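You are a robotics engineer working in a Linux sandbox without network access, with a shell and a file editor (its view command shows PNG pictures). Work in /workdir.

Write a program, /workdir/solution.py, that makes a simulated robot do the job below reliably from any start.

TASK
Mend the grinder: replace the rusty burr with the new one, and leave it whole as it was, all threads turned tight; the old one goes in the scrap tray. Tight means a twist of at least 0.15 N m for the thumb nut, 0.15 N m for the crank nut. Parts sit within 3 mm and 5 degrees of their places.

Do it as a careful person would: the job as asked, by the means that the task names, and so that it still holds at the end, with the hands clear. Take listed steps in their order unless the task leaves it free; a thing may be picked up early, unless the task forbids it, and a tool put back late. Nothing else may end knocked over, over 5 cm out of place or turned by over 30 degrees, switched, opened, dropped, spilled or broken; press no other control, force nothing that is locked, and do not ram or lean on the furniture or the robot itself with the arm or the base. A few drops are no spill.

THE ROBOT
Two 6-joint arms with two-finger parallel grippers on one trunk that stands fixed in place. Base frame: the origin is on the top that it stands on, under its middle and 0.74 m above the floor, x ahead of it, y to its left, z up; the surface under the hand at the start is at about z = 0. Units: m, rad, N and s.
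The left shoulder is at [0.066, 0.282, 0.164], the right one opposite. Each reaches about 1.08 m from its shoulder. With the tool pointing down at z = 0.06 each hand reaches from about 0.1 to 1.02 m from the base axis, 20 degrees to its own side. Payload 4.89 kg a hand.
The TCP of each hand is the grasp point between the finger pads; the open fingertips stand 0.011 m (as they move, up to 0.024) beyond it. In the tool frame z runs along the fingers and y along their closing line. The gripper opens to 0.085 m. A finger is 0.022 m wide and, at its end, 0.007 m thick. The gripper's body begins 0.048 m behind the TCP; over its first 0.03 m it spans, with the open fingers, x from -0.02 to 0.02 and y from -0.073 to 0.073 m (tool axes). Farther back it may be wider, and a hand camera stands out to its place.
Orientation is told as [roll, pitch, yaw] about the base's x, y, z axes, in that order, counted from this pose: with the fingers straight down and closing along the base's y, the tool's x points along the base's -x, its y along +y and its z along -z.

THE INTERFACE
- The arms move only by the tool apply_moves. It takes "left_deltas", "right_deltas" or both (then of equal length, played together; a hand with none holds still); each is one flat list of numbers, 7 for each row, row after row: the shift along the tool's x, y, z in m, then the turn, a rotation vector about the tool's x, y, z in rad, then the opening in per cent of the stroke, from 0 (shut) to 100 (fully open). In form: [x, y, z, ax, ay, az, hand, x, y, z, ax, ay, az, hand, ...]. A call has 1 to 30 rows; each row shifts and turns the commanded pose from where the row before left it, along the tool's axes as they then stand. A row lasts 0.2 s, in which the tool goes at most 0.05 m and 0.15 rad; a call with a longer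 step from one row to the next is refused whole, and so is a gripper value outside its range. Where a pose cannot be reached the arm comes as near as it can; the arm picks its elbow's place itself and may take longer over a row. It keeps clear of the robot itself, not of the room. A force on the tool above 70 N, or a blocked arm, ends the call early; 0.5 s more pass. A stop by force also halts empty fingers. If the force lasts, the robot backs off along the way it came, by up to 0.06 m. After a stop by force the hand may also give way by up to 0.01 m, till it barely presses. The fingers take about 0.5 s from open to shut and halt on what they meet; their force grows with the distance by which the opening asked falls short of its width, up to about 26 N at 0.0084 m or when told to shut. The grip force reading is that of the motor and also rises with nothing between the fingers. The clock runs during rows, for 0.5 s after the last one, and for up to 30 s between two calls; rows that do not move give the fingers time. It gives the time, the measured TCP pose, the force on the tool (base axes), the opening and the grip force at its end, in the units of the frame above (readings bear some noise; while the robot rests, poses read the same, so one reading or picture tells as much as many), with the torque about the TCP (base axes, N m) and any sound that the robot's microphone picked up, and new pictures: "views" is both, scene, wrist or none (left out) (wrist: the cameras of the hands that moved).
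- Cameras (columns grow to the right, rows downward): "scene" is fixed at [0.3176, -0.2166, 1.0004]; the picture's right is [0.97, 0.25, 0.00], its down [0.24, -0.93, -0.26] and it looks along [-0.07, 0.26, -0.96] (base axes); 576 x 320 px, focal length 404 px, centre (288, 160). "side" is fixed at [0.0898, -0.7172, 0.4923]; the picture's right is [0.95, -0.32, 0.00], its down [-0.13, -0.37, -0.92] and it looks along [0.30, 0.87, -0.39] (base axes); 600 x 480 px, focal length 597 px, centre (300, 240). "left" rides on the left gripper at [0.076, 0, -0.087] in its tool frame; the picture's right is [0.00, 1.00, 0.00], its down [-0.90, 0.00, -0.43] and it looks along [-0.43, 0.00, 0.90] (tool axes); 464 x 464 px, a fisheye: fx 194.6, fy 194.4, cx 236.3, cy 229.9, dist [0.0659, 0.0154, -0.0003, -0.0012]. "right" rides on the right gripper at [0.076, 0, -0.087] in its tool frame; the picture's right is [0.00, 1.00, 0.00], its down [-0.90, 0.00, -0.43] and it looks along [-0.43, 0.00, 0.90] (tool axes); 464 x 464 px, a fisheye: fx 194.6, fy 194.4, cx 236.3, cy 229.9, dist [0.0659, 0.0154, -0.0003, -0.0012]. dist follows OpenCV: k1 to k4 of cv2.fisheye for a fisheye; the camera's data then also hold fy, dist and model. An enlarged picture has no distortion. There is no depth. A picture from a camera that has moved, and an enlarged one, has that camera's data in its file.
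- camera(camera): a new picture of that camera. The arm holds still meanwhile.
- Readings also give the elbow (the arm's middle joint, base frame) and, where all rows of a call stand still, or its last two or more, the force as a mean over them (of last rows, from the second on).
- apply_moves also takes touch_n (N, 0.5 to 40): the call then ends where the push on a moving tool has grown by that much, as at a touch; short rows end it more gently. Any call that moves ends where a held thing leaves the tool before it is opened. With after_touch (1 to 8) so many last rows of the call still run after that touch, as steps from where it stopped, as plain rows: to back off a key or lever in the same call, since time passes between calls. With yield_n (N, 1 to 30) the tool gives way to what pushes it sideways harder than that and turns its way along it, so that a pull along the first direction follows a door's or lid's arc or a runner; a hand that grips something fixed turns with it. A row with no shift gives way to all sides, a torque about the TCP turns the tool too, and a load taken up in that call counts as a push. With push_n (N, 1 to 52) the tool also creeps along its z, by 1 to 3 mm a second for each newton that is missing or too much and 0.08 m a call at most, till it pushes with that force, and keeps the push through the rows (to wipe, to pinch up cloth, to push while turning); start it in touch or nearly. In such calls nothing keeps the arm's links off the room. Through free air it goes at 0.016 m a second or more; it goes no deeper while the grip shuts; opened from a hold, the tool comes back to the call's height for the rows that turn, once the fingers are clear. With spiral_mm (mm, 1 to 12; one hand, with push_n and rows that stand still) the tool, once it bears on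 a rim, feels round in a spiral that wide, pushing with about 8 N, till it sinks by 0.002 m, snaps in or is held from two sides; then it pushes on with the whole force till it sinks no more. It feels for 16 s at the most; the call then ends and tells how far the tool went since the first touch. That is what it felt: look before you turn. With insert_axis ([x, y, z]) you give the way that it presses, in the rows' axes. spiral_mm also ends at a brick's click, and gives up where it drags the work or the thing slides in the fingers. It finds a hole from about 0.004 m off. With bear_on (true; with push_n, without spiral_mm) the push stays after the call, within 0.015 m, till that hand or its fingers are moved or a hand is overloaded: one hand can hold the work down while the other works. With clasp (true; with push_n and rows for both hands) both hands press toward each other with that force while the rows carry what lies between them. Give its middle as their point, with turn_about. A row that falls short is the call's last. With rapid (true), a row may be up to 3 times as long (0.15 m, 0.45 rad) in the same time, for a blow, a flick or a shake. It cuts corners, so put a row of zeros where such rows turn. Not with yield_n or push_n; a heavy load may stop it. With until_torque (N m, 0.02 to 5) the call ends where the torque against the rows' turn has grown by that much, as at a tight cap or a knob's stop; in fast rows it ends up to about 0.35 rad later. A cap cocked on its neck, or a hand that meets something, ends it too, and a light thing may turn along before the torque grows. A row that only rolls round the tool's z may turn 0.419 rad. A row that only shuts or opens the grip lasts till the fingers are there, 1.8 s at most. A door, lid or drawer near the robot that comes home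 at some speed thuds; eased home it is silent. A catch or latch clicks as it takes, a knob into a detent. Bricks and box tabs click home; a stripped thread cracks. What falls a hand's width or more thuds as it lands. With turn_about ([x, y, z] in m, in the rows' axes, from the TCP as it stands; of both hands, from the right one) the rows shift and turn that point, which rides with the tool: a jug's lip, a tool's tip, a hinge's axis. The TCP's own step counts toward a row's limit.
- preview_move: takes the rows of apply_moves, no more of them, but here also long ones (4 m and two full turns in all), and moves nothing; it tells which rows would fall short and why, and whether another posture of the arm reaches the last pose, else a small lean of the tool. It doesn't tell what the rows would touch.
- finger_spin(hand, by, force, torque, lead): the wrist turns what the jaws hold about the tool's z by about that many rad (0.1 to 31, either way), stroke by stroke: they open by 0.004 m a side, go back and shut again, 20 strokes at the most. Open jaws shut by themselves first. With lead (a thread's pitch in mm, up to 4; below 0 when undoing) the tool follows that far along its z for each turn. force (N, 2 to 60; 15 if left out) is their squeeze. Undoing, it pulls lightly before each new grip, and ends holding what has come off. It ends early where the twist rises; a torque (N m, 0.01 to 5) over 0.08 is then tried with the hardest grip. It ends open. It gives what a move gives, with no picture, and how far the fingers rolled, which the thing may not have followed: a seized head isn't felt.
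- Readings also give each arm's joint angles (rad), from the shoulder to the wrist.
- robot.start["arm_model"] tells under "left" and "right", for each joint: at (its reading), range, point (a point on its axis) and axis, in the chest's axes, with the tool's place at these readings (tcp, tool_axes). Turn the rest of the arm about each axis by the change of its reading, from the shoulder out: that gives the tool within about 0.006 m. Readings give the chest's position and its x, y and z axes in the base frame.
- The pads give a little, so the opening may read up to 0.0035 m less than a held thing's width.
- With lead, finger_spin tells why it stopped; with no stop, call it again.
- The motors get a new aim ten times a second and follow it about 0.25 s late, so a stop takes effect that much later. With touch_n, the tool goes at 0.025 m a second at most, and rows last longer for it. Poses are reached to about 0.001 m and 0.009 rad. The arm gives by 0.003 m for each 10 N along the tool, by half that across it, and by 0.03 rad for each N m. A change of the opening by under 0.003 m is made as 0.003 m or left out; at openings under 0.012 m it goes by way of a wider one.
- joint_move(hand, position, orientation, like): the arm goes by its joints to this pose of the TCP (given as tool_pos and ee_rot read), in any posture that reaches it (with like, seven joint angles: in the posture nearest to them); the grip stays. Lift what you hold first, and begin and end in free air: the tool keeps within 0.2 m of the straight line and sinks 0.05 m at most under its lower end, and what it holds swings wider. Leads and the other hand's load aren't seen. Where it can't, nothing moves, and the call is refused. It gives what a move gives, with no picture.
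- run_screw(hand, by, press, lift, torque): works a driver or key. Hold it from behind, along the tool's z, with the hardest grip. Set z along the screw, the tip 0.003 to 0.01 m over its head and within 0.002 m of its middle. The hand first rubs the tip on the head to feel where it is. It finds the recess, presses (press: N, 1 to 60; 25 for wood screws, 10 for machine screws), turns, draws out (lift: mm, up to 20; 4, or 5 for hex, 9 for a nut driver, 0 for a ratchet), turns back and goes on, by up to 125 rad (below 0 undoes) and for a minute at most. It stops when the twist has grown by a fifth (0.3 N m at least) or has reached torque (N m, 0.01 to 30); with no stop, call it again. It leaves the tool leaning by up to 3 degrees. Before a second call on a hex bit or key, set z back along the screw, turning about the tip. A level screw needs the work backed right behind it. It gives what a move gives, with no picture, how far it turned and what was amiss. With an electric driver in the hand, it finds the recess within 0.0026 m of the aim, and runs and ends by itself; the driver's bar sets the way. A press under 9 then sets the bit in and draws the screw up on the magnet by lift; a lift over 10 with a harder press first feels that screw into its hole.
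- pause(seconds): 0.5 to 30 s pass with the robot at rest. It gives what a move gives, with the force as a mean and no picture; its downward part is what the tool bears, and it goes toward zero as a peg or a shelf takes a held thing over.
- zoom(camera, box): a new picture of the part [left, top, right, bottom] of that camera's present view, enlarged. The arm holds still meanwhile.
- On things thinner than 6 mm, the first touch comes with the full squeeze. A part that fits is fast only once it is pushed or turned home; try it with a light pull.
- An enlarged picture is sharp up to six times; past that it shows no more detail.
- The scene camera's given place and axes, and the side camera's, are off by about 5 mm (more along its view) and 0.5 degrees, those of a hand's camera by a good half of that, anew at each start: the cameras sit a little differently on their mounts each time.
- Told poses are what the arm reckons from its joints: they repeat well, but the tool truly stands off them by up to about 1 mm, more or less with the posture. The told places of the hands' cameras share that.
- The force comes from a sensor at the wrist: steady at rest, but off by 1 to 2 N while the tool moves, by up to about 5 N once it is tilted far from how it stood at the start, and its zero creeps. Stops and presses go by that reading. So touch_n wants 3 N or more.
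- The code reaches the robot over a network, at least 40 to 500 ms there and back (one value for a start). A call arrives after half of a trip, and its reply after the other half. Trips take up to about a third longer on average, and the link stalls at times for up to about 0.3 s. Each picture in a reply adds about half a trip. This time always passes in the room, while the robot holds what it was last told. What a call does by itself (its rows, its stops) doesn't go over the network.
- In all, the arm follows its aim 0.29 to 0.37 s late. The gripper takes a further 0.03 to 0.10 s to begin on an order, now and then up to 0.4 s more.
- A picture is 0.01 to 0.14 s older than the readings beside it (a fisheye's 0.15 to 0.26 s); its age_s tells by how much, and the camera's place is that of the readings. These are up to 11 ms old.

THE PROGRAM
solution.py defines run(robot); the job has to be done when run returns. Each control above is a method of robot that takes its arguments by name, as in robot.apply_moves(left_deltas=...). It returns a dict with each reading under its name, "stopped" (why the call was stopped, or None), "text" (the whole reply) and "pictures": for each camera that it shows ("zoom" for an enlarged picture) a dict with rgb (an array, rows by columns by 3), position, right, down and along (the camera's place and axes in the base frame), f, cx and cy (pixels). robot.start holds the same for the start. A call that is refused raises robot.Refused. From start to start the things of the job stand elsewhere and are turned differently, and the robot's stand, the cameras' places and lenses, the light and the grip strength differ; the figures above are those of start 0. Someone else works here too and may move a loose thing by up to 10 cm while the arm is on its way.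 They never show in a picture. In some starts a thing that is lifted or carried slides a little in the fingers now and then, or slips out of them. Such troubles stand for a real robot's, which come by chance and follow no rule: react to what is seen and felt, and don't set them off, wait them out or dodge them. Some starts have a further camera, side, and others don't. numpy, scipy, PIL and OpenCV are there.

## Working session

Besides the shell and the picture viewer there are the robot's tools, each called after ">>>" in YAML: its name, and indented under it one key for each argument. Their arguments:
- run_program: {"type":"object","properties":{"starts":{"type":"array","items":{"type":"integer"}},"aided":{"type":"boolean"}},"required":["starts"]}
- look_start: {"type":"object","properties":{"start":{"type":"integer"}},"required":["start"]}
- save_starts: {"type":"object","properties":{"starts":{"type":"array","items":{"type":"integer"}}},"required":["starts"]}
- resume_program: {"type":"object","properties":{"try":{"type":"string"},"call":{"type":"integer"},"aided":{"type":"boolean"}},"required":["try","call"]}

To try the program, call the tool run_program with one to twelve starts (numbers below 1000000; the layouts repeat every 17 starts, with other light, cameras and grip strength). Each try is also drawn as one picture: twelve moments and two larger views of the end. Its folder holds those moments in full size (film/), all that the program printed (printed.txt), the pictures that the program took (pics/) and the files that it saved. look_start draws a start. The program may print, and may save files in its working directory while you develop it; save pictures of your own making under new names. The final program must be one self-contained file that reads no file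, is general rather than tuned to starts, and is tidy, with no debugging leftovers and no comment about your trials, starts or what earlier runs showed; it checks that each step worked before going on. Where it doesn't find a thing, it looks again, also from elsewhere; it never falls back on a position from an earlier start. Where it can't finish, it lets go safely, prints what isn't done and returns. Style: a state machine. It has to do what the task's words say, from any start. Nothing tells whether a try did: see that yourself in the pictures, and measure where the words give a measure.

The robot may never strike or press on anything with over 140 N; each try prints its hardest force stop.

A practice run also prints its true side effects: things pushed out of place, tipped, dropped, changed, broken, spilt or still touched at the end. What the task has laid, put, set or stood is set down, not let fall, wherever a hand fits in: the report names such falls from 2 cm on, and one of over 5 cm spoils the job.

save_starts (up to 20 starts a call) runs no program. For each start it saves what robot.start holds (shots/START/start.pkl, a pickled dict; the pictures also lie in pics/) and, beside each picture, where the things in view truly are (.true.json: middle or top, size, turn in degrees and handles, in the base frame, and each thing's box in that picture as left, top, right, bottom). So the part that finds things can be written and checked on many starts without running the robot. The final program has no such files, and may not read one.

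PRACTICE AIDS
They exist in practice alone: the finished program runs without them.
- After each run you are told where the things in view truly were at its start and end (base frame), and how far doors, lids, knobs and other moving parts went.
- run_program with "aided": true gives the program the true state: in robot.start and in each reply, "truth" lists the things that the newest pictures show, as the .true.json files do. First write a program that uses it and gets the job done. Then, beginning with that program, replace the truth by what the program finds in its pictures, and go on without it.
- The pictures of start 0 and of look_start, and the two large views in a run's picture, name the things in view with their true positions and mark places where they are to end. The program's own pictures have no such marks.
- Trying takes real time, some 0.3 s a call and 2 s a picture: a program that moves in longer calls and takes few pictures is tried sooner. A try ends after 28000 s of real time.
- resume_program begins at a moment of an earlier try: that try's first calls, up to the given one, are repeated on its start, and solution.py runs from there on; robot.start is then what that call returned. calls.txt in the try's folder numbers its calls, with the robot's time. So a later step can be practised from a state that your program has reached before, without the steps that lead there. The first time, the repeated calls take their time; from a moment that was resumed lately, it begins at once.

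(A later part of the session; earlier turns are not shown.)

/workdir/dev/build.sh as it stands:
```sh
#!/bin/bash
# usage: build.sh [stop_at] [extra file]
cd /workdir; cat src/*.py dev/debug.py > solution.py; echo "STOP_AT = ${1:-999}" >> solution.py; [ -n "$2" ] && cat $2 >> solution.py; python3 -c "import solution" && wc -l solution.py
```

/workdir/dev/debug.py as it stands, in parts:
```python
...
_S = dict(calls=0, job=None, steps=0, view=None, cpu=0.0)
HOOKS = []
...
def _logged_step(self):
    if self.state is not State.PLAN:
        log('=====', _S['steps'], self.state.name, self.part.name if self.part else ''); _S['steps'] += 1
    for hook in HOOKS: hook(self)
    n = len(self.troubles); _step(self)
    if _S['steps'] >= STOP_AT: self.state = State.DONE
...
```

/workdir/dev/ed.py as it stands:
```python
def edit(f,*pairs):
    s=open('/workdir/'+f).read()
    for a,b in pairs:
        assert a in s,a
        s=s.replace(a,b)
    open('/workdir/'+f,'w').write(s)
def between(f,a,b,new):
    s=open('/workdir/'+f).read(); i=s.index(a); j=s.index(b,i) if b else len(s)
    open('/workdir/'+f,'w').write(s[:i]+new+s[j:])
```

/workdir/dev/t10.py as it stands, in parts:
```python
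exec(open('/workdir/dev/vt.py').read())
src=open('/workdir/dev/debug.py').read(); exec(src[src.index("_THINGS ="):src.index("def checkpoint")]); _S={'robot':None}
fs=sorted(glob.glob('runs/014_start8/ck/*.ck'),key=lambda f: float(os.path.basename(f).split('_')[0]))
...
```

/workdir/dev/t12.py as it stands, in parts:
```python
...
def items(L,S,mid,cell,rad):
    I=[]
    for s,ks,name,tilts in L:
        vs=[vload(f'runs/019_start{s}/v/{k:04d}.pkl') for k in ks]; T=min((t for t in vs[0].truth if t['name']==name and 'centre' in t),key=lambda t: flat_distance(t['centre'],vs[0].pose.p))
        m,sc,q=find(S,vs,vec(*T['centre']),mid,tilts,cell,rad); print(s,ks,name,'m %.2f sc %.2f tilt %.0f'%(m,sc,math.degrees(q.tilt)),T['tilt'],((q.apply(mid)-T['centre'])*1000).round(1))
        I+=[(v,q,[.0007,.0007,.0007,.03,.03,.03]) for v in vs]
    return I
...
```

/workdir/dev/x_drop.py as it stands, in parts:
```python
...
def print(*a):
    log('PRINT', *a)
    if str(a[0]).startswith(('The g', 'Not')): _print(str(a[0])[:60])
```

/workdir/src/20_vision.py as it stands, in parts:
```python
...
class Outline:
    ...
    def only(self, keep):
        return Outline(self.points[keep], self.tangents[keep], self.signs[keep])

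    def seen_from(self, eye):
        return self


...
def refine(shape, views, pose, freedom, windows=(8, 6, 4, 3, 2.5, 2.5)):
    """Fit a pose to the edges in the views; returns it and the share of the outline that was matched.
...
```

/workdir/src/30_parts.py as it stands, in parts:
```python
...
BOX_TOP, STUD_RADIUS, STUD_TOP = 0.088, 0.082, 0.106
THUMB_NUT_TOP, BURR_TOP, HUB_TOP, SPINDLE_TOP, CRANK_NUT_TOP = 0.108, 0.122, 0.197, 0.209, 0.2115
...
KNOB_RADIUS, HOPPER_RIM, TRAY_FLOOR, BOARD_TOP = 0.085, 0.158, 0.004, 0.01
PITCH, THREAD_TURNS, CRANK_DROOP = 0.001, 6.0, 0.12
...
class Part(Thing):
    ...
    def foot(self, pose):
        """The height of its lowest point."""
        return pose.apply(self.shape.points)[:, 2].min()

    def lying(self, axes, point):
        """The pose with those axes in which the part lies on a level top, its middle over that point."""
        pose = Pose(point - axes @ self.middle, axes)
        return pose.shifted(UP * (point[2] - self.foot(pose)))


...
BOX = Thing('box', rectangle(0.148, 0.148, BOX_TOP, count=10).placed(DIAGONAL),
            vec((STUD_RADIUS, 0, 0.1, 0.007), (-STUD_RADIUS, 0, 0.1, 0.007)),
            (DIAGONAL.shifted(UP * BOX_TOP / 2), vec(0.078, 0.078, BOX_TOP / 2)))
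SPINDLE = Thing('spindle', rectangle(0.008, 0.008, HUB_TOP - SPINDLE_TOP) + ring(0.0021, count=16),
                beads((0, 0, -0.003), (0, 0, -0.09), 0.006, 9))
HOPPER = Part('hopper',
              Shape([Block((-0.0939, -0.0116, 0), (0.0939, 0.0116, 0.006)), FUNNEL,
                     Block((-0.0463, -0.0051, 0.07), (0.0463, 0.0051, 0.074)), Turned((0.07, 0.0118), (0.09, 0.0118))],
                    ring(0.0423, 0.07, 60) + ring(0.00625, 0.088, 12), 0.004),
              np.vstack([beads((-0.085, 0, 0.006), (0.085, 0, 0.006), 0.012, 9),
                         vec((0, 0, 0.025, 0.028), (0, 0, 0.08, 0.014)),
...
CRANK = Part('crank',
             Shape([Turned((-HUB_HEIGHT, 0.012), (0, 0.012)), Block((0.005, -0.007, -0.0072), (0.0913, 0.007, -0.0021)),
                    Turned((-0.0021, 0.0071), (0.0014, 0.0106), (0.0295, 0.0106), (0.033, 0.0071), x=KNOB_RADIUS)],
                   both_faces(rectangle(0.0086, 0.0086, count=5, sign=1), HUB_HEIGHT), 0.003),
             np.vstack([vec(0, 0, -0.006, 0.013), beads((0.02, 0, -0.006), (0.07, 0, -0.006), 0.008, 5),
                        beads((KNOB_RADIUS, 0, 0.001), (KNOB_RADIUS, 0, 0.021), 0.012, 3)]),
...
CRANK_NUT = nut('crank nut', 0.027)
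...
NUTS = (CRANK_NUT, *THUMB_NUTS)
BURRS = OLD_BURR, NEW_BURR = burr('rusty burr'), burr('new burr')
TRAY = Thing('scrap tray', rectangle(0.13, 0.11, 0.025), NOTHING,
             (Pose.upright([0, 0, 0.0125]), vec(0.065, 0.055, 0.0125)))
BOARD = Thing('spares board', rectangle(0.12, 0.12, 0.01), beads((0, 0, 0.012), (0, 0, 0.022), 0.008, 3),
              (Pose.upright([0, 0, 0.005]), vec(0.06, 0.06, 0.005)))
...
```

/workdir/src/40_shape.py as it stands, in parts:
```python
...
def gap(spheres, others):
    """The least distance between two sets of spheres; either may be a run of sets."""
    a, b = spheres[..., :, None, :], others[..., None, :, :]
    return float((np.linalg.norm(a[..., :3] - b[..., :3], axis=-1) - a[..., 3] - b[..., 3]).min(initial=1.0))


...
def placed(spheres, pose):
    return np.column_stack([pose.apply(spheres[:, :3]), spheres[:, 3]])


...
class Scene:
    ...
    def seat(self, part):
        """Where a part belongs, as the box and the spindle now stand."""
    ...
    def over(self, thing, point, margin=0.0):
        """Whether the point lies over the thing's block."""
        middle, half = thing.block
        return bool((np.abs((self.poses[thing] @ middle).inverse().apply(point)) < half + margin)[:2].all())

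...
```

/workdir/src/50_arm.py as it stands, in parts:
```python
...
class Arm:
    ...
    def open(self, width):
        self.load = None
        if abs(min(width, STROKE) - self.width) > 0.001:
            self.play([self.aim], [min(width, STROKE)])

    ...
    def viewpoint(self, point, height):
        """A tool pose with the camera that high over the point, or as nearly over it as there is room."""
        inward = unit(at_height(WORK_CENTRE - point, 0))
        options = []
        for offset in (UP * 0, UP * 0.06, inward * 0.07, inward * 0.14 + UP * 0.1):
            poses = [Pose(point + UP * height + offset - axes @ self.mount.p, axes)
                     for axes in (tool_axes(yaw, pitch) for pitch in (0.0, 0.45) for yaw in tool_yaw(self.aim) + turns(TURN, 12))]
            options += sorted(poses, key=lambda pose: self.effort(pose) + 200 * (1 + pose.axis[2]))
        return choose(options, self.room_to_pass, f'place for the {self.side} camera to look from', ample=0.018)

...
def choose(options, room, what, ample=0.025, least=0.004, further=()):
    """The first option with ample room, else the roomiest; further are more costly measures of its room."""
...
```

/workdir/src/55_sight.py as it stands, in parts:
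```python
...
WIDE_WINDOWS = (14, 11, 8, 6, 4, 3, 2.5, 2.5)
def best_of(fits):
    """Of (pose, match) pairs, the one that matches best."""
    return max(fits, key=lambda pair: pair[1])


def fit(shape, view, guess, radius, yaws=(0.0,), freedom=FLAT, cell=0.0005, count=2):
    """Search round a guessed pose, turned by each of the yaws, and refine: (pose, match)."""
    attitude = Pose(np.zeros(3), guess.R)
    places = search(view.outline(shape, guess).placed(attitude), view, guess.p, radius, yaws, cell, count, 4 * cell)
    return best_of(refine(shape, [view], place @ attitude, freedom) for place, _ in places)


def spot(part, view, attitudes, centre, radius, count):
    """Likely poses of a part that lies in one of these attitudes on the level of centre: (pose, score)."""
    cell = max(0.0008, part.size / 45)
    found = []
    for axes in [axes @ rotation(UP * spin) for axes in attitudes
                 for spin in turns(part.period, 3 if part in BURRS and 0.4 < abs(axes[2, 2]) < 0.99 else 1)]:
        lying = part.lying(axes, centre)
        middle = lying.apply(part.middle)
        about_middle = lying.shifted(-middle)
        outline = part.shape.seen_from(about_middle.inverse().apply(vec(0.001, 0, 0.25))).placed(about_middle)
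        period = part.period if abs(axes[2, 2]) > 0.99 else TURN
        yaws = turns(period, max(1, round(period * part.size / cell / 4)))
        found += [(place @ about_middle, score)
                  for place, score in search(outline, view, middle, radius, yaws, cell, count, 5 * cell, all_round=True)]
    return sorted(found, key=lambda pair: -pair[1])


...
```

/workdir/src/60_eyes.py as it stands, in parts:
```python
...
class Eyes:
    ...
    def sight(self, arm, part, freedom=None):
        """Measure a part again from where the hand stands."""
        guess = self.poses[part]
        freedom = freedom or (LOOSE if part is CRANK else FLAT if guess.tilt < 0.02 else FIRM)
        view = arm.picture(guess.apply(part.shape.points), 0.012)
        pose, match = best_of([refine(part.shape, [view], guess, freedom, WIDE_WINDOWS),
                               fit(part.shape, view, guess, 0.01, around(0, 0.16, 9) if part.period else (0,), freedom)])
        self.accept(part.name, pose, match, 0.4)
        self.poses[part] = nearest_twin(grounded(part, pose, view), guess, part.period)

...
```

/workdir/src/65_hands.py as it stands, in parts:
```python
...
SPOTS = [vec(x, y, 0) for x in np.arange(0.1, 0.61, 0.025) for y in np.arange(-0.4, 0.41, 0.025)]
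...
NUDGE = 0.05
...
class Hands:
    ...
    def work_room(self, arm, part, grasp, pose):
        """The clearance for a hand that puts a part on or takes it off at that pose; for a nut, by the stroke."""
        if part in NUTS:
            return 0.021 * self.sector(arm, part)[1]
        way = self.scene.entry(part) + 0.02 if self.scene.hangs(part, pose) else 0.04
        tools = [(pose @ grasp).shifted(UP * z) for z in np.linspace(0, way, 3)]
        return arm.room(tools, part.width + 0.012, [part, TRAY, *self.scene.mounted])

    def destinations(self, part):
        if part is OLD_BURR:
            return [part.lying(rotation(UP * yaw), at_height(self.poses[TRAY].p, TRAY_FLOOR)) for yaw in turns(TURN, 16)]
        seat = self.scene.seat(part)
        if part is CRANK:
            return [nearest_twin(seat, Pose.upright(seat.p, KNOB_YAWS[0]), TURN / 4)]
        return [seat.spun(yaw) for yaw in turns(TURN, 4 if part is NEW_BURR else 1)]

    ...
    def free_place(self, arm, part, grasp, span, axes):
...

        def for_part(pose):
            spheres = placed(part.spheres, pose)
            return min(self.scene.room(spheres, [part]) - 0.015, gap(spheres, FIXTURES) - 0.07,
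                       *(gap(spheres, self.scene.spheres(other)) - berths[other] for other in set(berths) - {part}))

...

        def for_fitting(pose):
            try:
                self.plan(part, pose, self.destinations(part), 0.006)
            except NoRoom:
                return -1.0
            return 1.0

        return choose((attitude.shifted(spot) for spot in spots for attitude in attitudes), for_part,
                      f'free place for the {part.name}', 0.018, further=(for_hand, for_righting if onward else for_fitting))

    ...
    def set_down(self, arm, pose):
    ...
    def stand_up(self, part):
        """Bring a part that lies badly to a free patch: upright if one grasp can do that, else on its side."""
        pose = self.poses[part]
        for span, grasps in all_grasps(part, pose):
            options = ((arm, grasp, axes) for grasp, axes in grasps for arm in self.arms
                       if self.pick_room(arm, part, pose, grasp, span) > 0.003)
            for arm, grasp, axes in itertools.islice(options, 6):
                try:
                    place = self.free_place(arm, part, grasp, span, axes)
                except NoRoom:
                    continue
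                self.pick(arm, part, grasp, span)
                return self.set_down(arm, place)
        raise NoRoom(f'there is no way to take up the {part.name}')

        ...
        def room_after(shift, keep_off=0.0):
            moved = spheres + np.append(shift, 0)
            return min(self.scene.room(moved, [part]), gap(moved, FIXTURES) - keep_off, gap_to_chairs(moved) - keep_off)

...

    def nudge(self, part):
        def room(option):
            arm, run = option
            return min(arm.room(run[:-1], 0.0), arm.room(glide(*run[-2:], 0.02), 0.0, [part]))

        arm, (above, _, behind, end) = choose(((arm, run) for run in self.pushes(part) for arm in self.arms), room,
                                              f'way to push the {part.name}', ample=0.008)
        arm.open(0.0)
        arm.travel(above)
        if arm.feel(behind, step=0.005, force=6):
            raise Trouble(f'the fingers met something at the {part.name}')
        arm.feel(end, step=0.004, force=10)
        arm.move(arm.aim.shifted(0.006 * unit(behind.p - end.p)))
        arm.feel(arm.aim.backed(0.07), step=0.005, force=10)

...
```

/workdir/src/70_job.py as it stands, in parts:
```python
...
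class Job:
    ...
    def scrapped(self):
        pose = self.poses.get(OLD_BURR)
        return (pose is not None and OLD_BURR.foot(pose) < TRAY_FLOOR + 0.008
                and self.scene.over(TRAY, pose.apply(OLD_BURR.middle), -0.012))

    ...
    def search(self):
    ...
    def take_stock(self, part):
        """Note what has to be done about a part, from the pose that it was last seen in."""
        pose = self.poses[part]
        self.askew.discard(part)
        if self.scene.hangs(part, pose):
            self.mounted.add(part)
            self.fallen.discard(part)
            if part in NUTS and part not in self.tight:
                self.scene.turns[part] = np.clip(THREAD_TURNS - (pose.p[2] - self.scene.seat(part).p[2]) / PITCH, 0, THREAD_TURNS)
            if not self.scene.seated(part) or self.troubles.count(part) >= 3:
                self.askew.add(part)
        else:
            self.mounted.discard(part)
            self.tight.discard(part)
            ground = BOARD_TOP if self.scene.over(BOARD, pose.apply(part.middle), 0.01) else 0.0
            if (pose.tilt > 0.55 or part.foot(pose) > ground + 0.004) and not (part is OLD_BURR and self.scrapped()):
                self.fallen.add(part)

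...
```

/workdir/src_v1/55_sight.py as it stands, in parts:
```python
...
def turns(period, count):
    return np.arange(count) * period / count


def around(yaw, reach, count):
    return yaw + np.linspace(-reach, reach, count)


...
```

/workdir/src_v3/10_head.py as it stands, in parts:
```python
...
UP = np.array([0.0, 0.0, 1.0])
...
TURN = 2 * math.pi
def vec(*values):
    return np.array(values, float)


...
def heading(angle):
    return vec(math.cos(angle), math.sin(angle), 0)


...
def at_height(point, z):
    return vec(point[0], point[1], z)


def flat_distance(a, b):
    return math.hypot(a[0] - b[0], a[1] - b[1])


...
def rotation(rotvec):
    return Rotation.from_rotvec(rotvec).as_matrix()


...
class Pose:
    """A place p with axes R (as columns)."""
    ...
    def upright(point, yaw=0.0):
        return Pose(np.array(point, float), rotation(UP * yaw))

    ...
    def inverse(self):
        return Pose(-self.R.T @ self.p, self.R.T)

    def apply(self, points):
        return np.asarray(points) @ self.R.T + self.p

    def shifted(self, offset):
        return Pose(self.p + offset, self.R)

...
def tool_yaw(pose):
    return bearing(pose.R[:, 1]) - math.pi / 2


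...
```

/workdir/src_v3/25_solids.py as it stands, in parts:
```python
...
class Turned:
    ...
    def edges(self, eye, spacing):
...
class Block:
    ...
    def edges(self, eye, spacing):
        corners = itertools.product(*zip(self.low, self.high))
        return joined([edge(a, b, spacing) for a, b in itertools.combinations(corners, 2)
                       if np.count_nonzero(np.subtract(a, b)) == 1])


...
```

```bash
cd /workdir && awk 'length>120 {print FILENAME":"FNR":"$0}' src/*.py; cat > dev/unused.py <<'E'
import re,glob,collections
s=''.join(open(f).read() for f in sorted(glob.glob('/workdir/src/*.py')))
import ast
t=ast.parse(s); names=collections.Counter(re.findall(r'[A-Za-z_]\w*',s)); defs=set()
for n in ast.walk(t):
    if isinstance(n,(ast.FunctionDef,ast.ClassDef)): defs.add(n.name)
    if isinstance(n,ast.Name) and isinstance(n.ctx,ast.Store): defs.add(n.id)
    if isinstance(n,ast.Attribute) and isinstance(n.ctx,ast.Store): defs.add(n.attr)
    if isinstance(n,ast.arg): defs.add(n.arg)
print([d for d in defs if names[d]<2 and names[d.upper()]<2])
for f in ast.walk(t):
    if isinstance(f,ast.FunctionDef):
        st={n.id for n in ast.walk(f) if isinstance(n,ast.Name) and isinstance(n.ctx,ast.Store)}|{a.arg for a in f.args.args}; ld={n.id for n in ast.walk(f) if isinstance(n,ast.Name) and isinstance(n.ctx,ast.Load)}
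        if st-ld-{'_','self'}: print(f.name,st-ld-{'_','self'})
E
python3 dev/unused.py
```

```text
src/50_arm.py:109:                   gap(np.hstack([body, links]), other) - 0.02, gap(fingers, other[len(HAND_SPHERES) + fingers.shape[1]:]) - 0.03,
src/50_arm.py:267:                     for axes in (tool_axes(yaw, pitch) for pitch in (0.0, 0.45) for yaw in tool_yaw(self.aim) + turns(TURN, 12))]
src/55_sight.py:36:                  for place, score in search(outline, view, middle, radius, yaws, cell, count, 5 * cell, all_round=True)]
src/60_eyes.py:45:            edges[1] = HOPPER.shape.seen_from(vec(0.001, 0, 0.3)).only(slice(None, None, 3)).placed(Pose.upright(UP * BOX_TOP))
src/60_eyes.py:166:                               fit(part.shape, view, guess, 0.01, around(0, 0.16, 9) if part.period else (0,), freedom)])
src/60_eyes.py:174:        starts = [guess.shifted(arm.pose.R @ vec(x, 0, 0) + UP * z) for x in around(0, 0.003, 3) for z in (0.003, 0, -0.003, -0.007)]
src/60_eyes.py:221:            levels += [BOX_TOP] + [HOPPER_RIM] * (HOPPER in self.scene.mounted and part is CRANK) + [BURR_TOP] * (part in NUTS)
src/65_hands.py:66:            return [part.lying(rotation(UP * yaw), at_height(self.poses[TRAY].p, TRAY_FLOOR)) for yaw in turns(TURN, 16)]
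src/65_hands.py:92:        spots = sorted(SPOTS, key=lambda spot: flat_distance(spot, start) - 0.2 * np.clip(outward * (spot - start)[1], -0.1, 0.1))
src/65_hands.py:93:        attitudes = [part.lying(rotation(UP * 0.52 * step) @ axes, np.zeros(3)) for step in (0, 1, -1, 2, -2, 3, -3, 4, -4, 6)]
src/65_hands.py:122:                      f'free place for the {part.name}', 0.018, further=(for_hand, for_righting if onward else for_fitting))
src/65_hands.py:236:        for way in sorted(map(heading, self.poses[BOX].yaw + turns(TURN, 24)), key=lambda way: -room_after(way * NUDGE, 0.1)):
src/65_hands.py:237:            if min(room_after(way * NUDGE * share) for share in (0.3, 0.6, 1)) < min(room_after(0 * way), 0.004) - 0.002:
src/70_job.py:31:HELD_DOWN_BY = {CRANK: {CRANK_NUT}, HOPPER: {CRANK, *NUTS}, OLD_BURR: {HOPPER, CRANK, *NUTS}, NEW_BURR: {HOPPER, CRANK, *NUTS}}
src/70_job.py:136:        self.hands.set_down(arm, choose(places, lambda place: self.hands.work_room(arm, OLD_BURR, arm.hold.inverse(), place),
src/70_job.py:145:            self.poses[part] = Pose.upright(at_height(self.poses[SPINDLE].p, self.poses[part].p[2]), self.poses[SPINDLE].yaw)
src/70_job.py:310:                self.scene.turns[part] = np.clip(THREAD_TURNS - (pose.p[2] - self.scene.seat(part).p[2]) / PITCH, 0, THREAD_TURNS)
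['__add__', '__matmul__']
seen_from {'eye'}
edges {'eye'}
```

```bash
cd /workdir && python3 - <<'E'
exec(open('dev/ed.py').read())
edit('src/50_arm.py',
('''other) - 0.02, gap(fingers, other[len''','''other) - 0.02,
                   gap(fingers, other[len'''),
('''        options = []
        for offset in (UP * 0''','''        attitudes = [tool_axes(yaw, pitch) for pitch in (0.0, 0.45) for yaw in tool_yaw(self.aim) + turns(TURN, 12)]
        options = []
        for offset in (UP * 0'''),
('''axes)
                     for axes in (tool_axes(yaw, pitch) for pitch in (0.0, 0.45) for yaw in tool_yaw(self.aim) + turns(TURN, 12))]''','axes) for axes in attitudes]'))
edit('src/55_sight.py',
('''        found += [(place @ about_middle, score)
                  for place, score in search(outline, view, middle, radius, yaws, cell, count, 5 * cell, all_round=True)]''',
'''        places = search(outline, view, middle, radius, yaws, cell, count, 5 * cell, all_round=True)
        found += [(place @ about_middle, score) for place, score in places]'''))
edit('src/60_eyes.py',
('''            edges[1] = HOPPER.shape.seen_from(vec(0.001, 0, 0.3)).only(slice(None, None, 3)).placed(Pose.upright(UP * BOX_TOP))''',
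'''            from_above = HOPPER.shape.seen_from(vec(0.001, 0, 0.3))
            edges[1] = from_above.only(slice(None, None, 3)).placed(Pose.upright(UP * BOX_TOP))'''),
('''        pose, match = best_of([refine(part.shape, [view], guess, freedom, WIDE_WINDOWS),
                               fit(part.shape, view, guess, 0.01, around(0, 0.16, 9) if part.period else (0,), freedom)])''',
'''        yaws = around(0, 0.16, 9) if part.period else (0,)
        pose, match = best_of([refine(part.shape, [view], guess, freedom, WIDE_WINDOWS),
                               fit(part.shape, view, guess, 0.01, yaws, freedom)])'''),
('''+ UP * z) for x in around(0, 0.003, 3) for z''','''+ UP * z)
                  for x in around(0, 0.003, 3) for z'''),
('''            levels += [BOX_TOP] + [HOPPER_RIM] * (HOPPER in self.scene.mounted and part is CRANK) + [BURR_TOP] * (part in NUTS)''',
'''            levels += [BOX_TOP] + [BURR_TOP] * (part in NUTS)
            levels += [HOPPER_RIM] * (HOPPER in self.scene.mounted and part is CRANK)'''))
edit('src/65_hands.py',
('''            return [part.lying(rotation(UP * yaw), at_height(self.poses[TRAY].p, TRAY_FLOOR)) for yaw in turns(TURN, 16)]''',
'''            floor = at_height(self.poses[TRAY].p, TRAY_FLOOR)
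            return [part.lying(rotation(UP * yaw), floor) for yaw in turns(TURN, 16)]'''),
('''        spots = sorted(SPOTS, key=lambda spot: flat_distance(spot, start) - 0.2 * np.clip(outward * (spot - start)[1], -0.1, 0.1))
        attitudes = [part.lying(rotation(UP * 0.52 * step) @ axes, np.zeros(3)) for step in (0, 1, -1, 2, -2, 3, -3, 4, -4, 6)]
''','''        attitudes = [part.lying(rotation(UP * 0.52 * step) @ axes, np.zeros(3))
                     for step in (0, 1, -1, 2, -2, 3, -3, 4, -4, 6)]
'''),
('''        def for_part(pose):''','''        def remoteness(spot):
            return flat_distance(spot, start) - 0.2 * np.clip(outward * (spot - start)[1], -0.1, 0.1)

        def for_part(pose):'''),
('''        return choose((attitude.shifted(spot) for spot in spots for attitude in attitudes), for_part,
                      f'free place for the {part.name}', 0.018, further=(for_hand, for_righting if onward else for_fitting))''',
'''        places = (attitude.shifted(spot) for spot in sorted(SPOTS, key=remoteness) for attitude in attitudes)
        return choose(places, for_part, f'free place for the {part.name}', 0.018,
                      further=(for_hand, for_righting if onward else for_fitting))'''),
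('''        for way in sorted(map(heading, self.poses[BOX].yaw + turns(TURN, 24)), key=lambda way: -room_after(way * NUDGE, 0.1)):
            if min(room_after(way * NUDGE * share) for share in (0.3, 0.6, 1)) < min(room_after(0 * way), 0.004) - 0.002:''',
'''        ways = [heading(turn) for turn in self.poses[BOX].yaw + turns(TURN, 24)]
        least = min(room_after(np.zeros(3)), 0.004) - 0.002
        for way in sorted(ways, key=lambda way: -room_after(way * NUDGE, 0.1)):
            if any(room_after(way * NUDGE * share) < least for share in (0.3, 0.6, 1)):'''),
('''    def nudge(self, part):
''','''    def nudge(self, part):
        """Push a part that cannot be gripped a little way over the table."""
'''))
edit('src/70_job.py',
('''HELD_DOWN_BY = {CRANK: {CRANK_NUT}, HOPPER: {CRANK, *NUTS}, OLD_BURR: {HOPPER, CRANK, *NUTS}, NEW_BURR: {HOPPER, CRANK, *NUTS}}''',
'''HELD_DOWN_BY = {CRANK: {CRANK_NUT}, HOPPER: {CRANK, *NUTS}, **dict.fromkeys(BURRS, {HOPPER, CRANK, *NUTS})}'''),
('''        self.hands.set_down(arm, choose(places, lambda place: self.hands.work_room(arm, OLD_BURR, arm.hold.inverse(), place),
                                        'way to the tray'))''',
'''        room = partial(self.hands.work_room, arm, OLD_BURR, arm.hold.inverse())
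        self.hands.set_down(arm, choose(places, room, 'way to the tray'))'''),
('''            self.poses[part] = Pose.upright(at_height(self.poses[SPINDLE].p, self.poses[part].p[2]), self.poses[SPINDLE].yaw)''',
'''            seat = self.scene.seat(part)
            self.poses[part] = Pose(at_height(seat.p, self.poses[part].p[2]), seat.R)'''),
('''        pose = self.poses[part]
        self.askew.discard(part)''','''        pose = self.poses[part]
        middle = pose.apply(part.middle)
        self.askew.discard(part)'''),
('''                self.scene.turns[part] = np.clip(THREAD_TURNS - (pose.p[2] - self.scene.seat(part).p[2]) / PITCH, 0, THREAD_TURNS)''',
'''                to_go = (pose.p[2] - self.scene.seat(part).p[2]) / PITCH
                self.scene.turns[part] = np.clip(THREAD_TURNS - to_go, 0, THREAD_TURNS)'''),
('''            ground = BOARD_TOP if self.scene.over(BOARD, pose.apply(part.middle), 0.01) else 0.0
            if (pose.tilt > 0.55 or part.foot(pose) > ground + 0.004) and not (part is OLD_BURR and self.scrapped()):
''','''            ground = BOARD_TOP if self.scene.over(BOARD, middle, 0.01) else 0.0
            lies_badly = pose.tilt > 0.55 or part.foot(pose) > ground + 0.004 or self.scene.over(TRAY, middle)
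            if lies_badly and not (part is OLD_BURR and self.scrapped()):
'''))
E
awk 'length>120' src/*.py
python3 - <<'E'
exec(open('/workdir/dev/ed.py').read())
edit('/workdir/dev/debug.py',("    for hook in HOOKS: hook(self)\n","    os.makedirs('v', exist_ok=True); pickle.dump(dict(poses={t.name: (p.p, p.R) for t, p in self.poses.items()}, mounted=[t.name for t in self.mounted]), open('v/s%03d.scene' % (_S['steps'] - 1), 'wb'))\n    for hook in HOOKS: hook(self)\n"))
E
cd /workdir; OMP_NUM_THREADS=1 python3 dev/mc.py 400 3; dev/build.sh; df -h /workdir | tail -1
```

```text
400 L13 OK  crank 0 at [ 0.414 -0.136  0.012] tilt 91 SMSSMS tr 1 9s 
401 L7 OK  hopper 0 at [0.27  0.016 0.133] tilt 150 SM tr 1 4s 
402 L12 OK  crank 0 at [ 0.254 -0.003  0.038] tilt 160 SMS tr 1 7s 
2493 solution.py
/dev/vda        252G  9.5G   72G  12% /Traceback (most recent call last):
  File "<stdin>", line 2, in <module>
  File "<string>", line 2, in edit
FileNotFoundError: [Errno 2] No such file or directory: '/workdir//workdir/dev/debug.py'
```

```bash
cd /workdir && python3 - <<'E'
exec(open('/workdir/dev/ed.py').read())
edit('dev/debug.py',("    for hook in HOOKS: hook(self)\n","    os.makedirs('v', exist_ok=True); pickle.dump(dict(poses={t.name: (p.p, p.R) for t, p in self.poses.items()}, mounted=[t.name for t in self.mounted]), open('v/s%03d.scene' % (_S['steps'] - 1), 'wb'))\n    for hook in HOOKS: hook(self)\n"))
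E
dev/build.sh
```

```text
2494 solution.py
```

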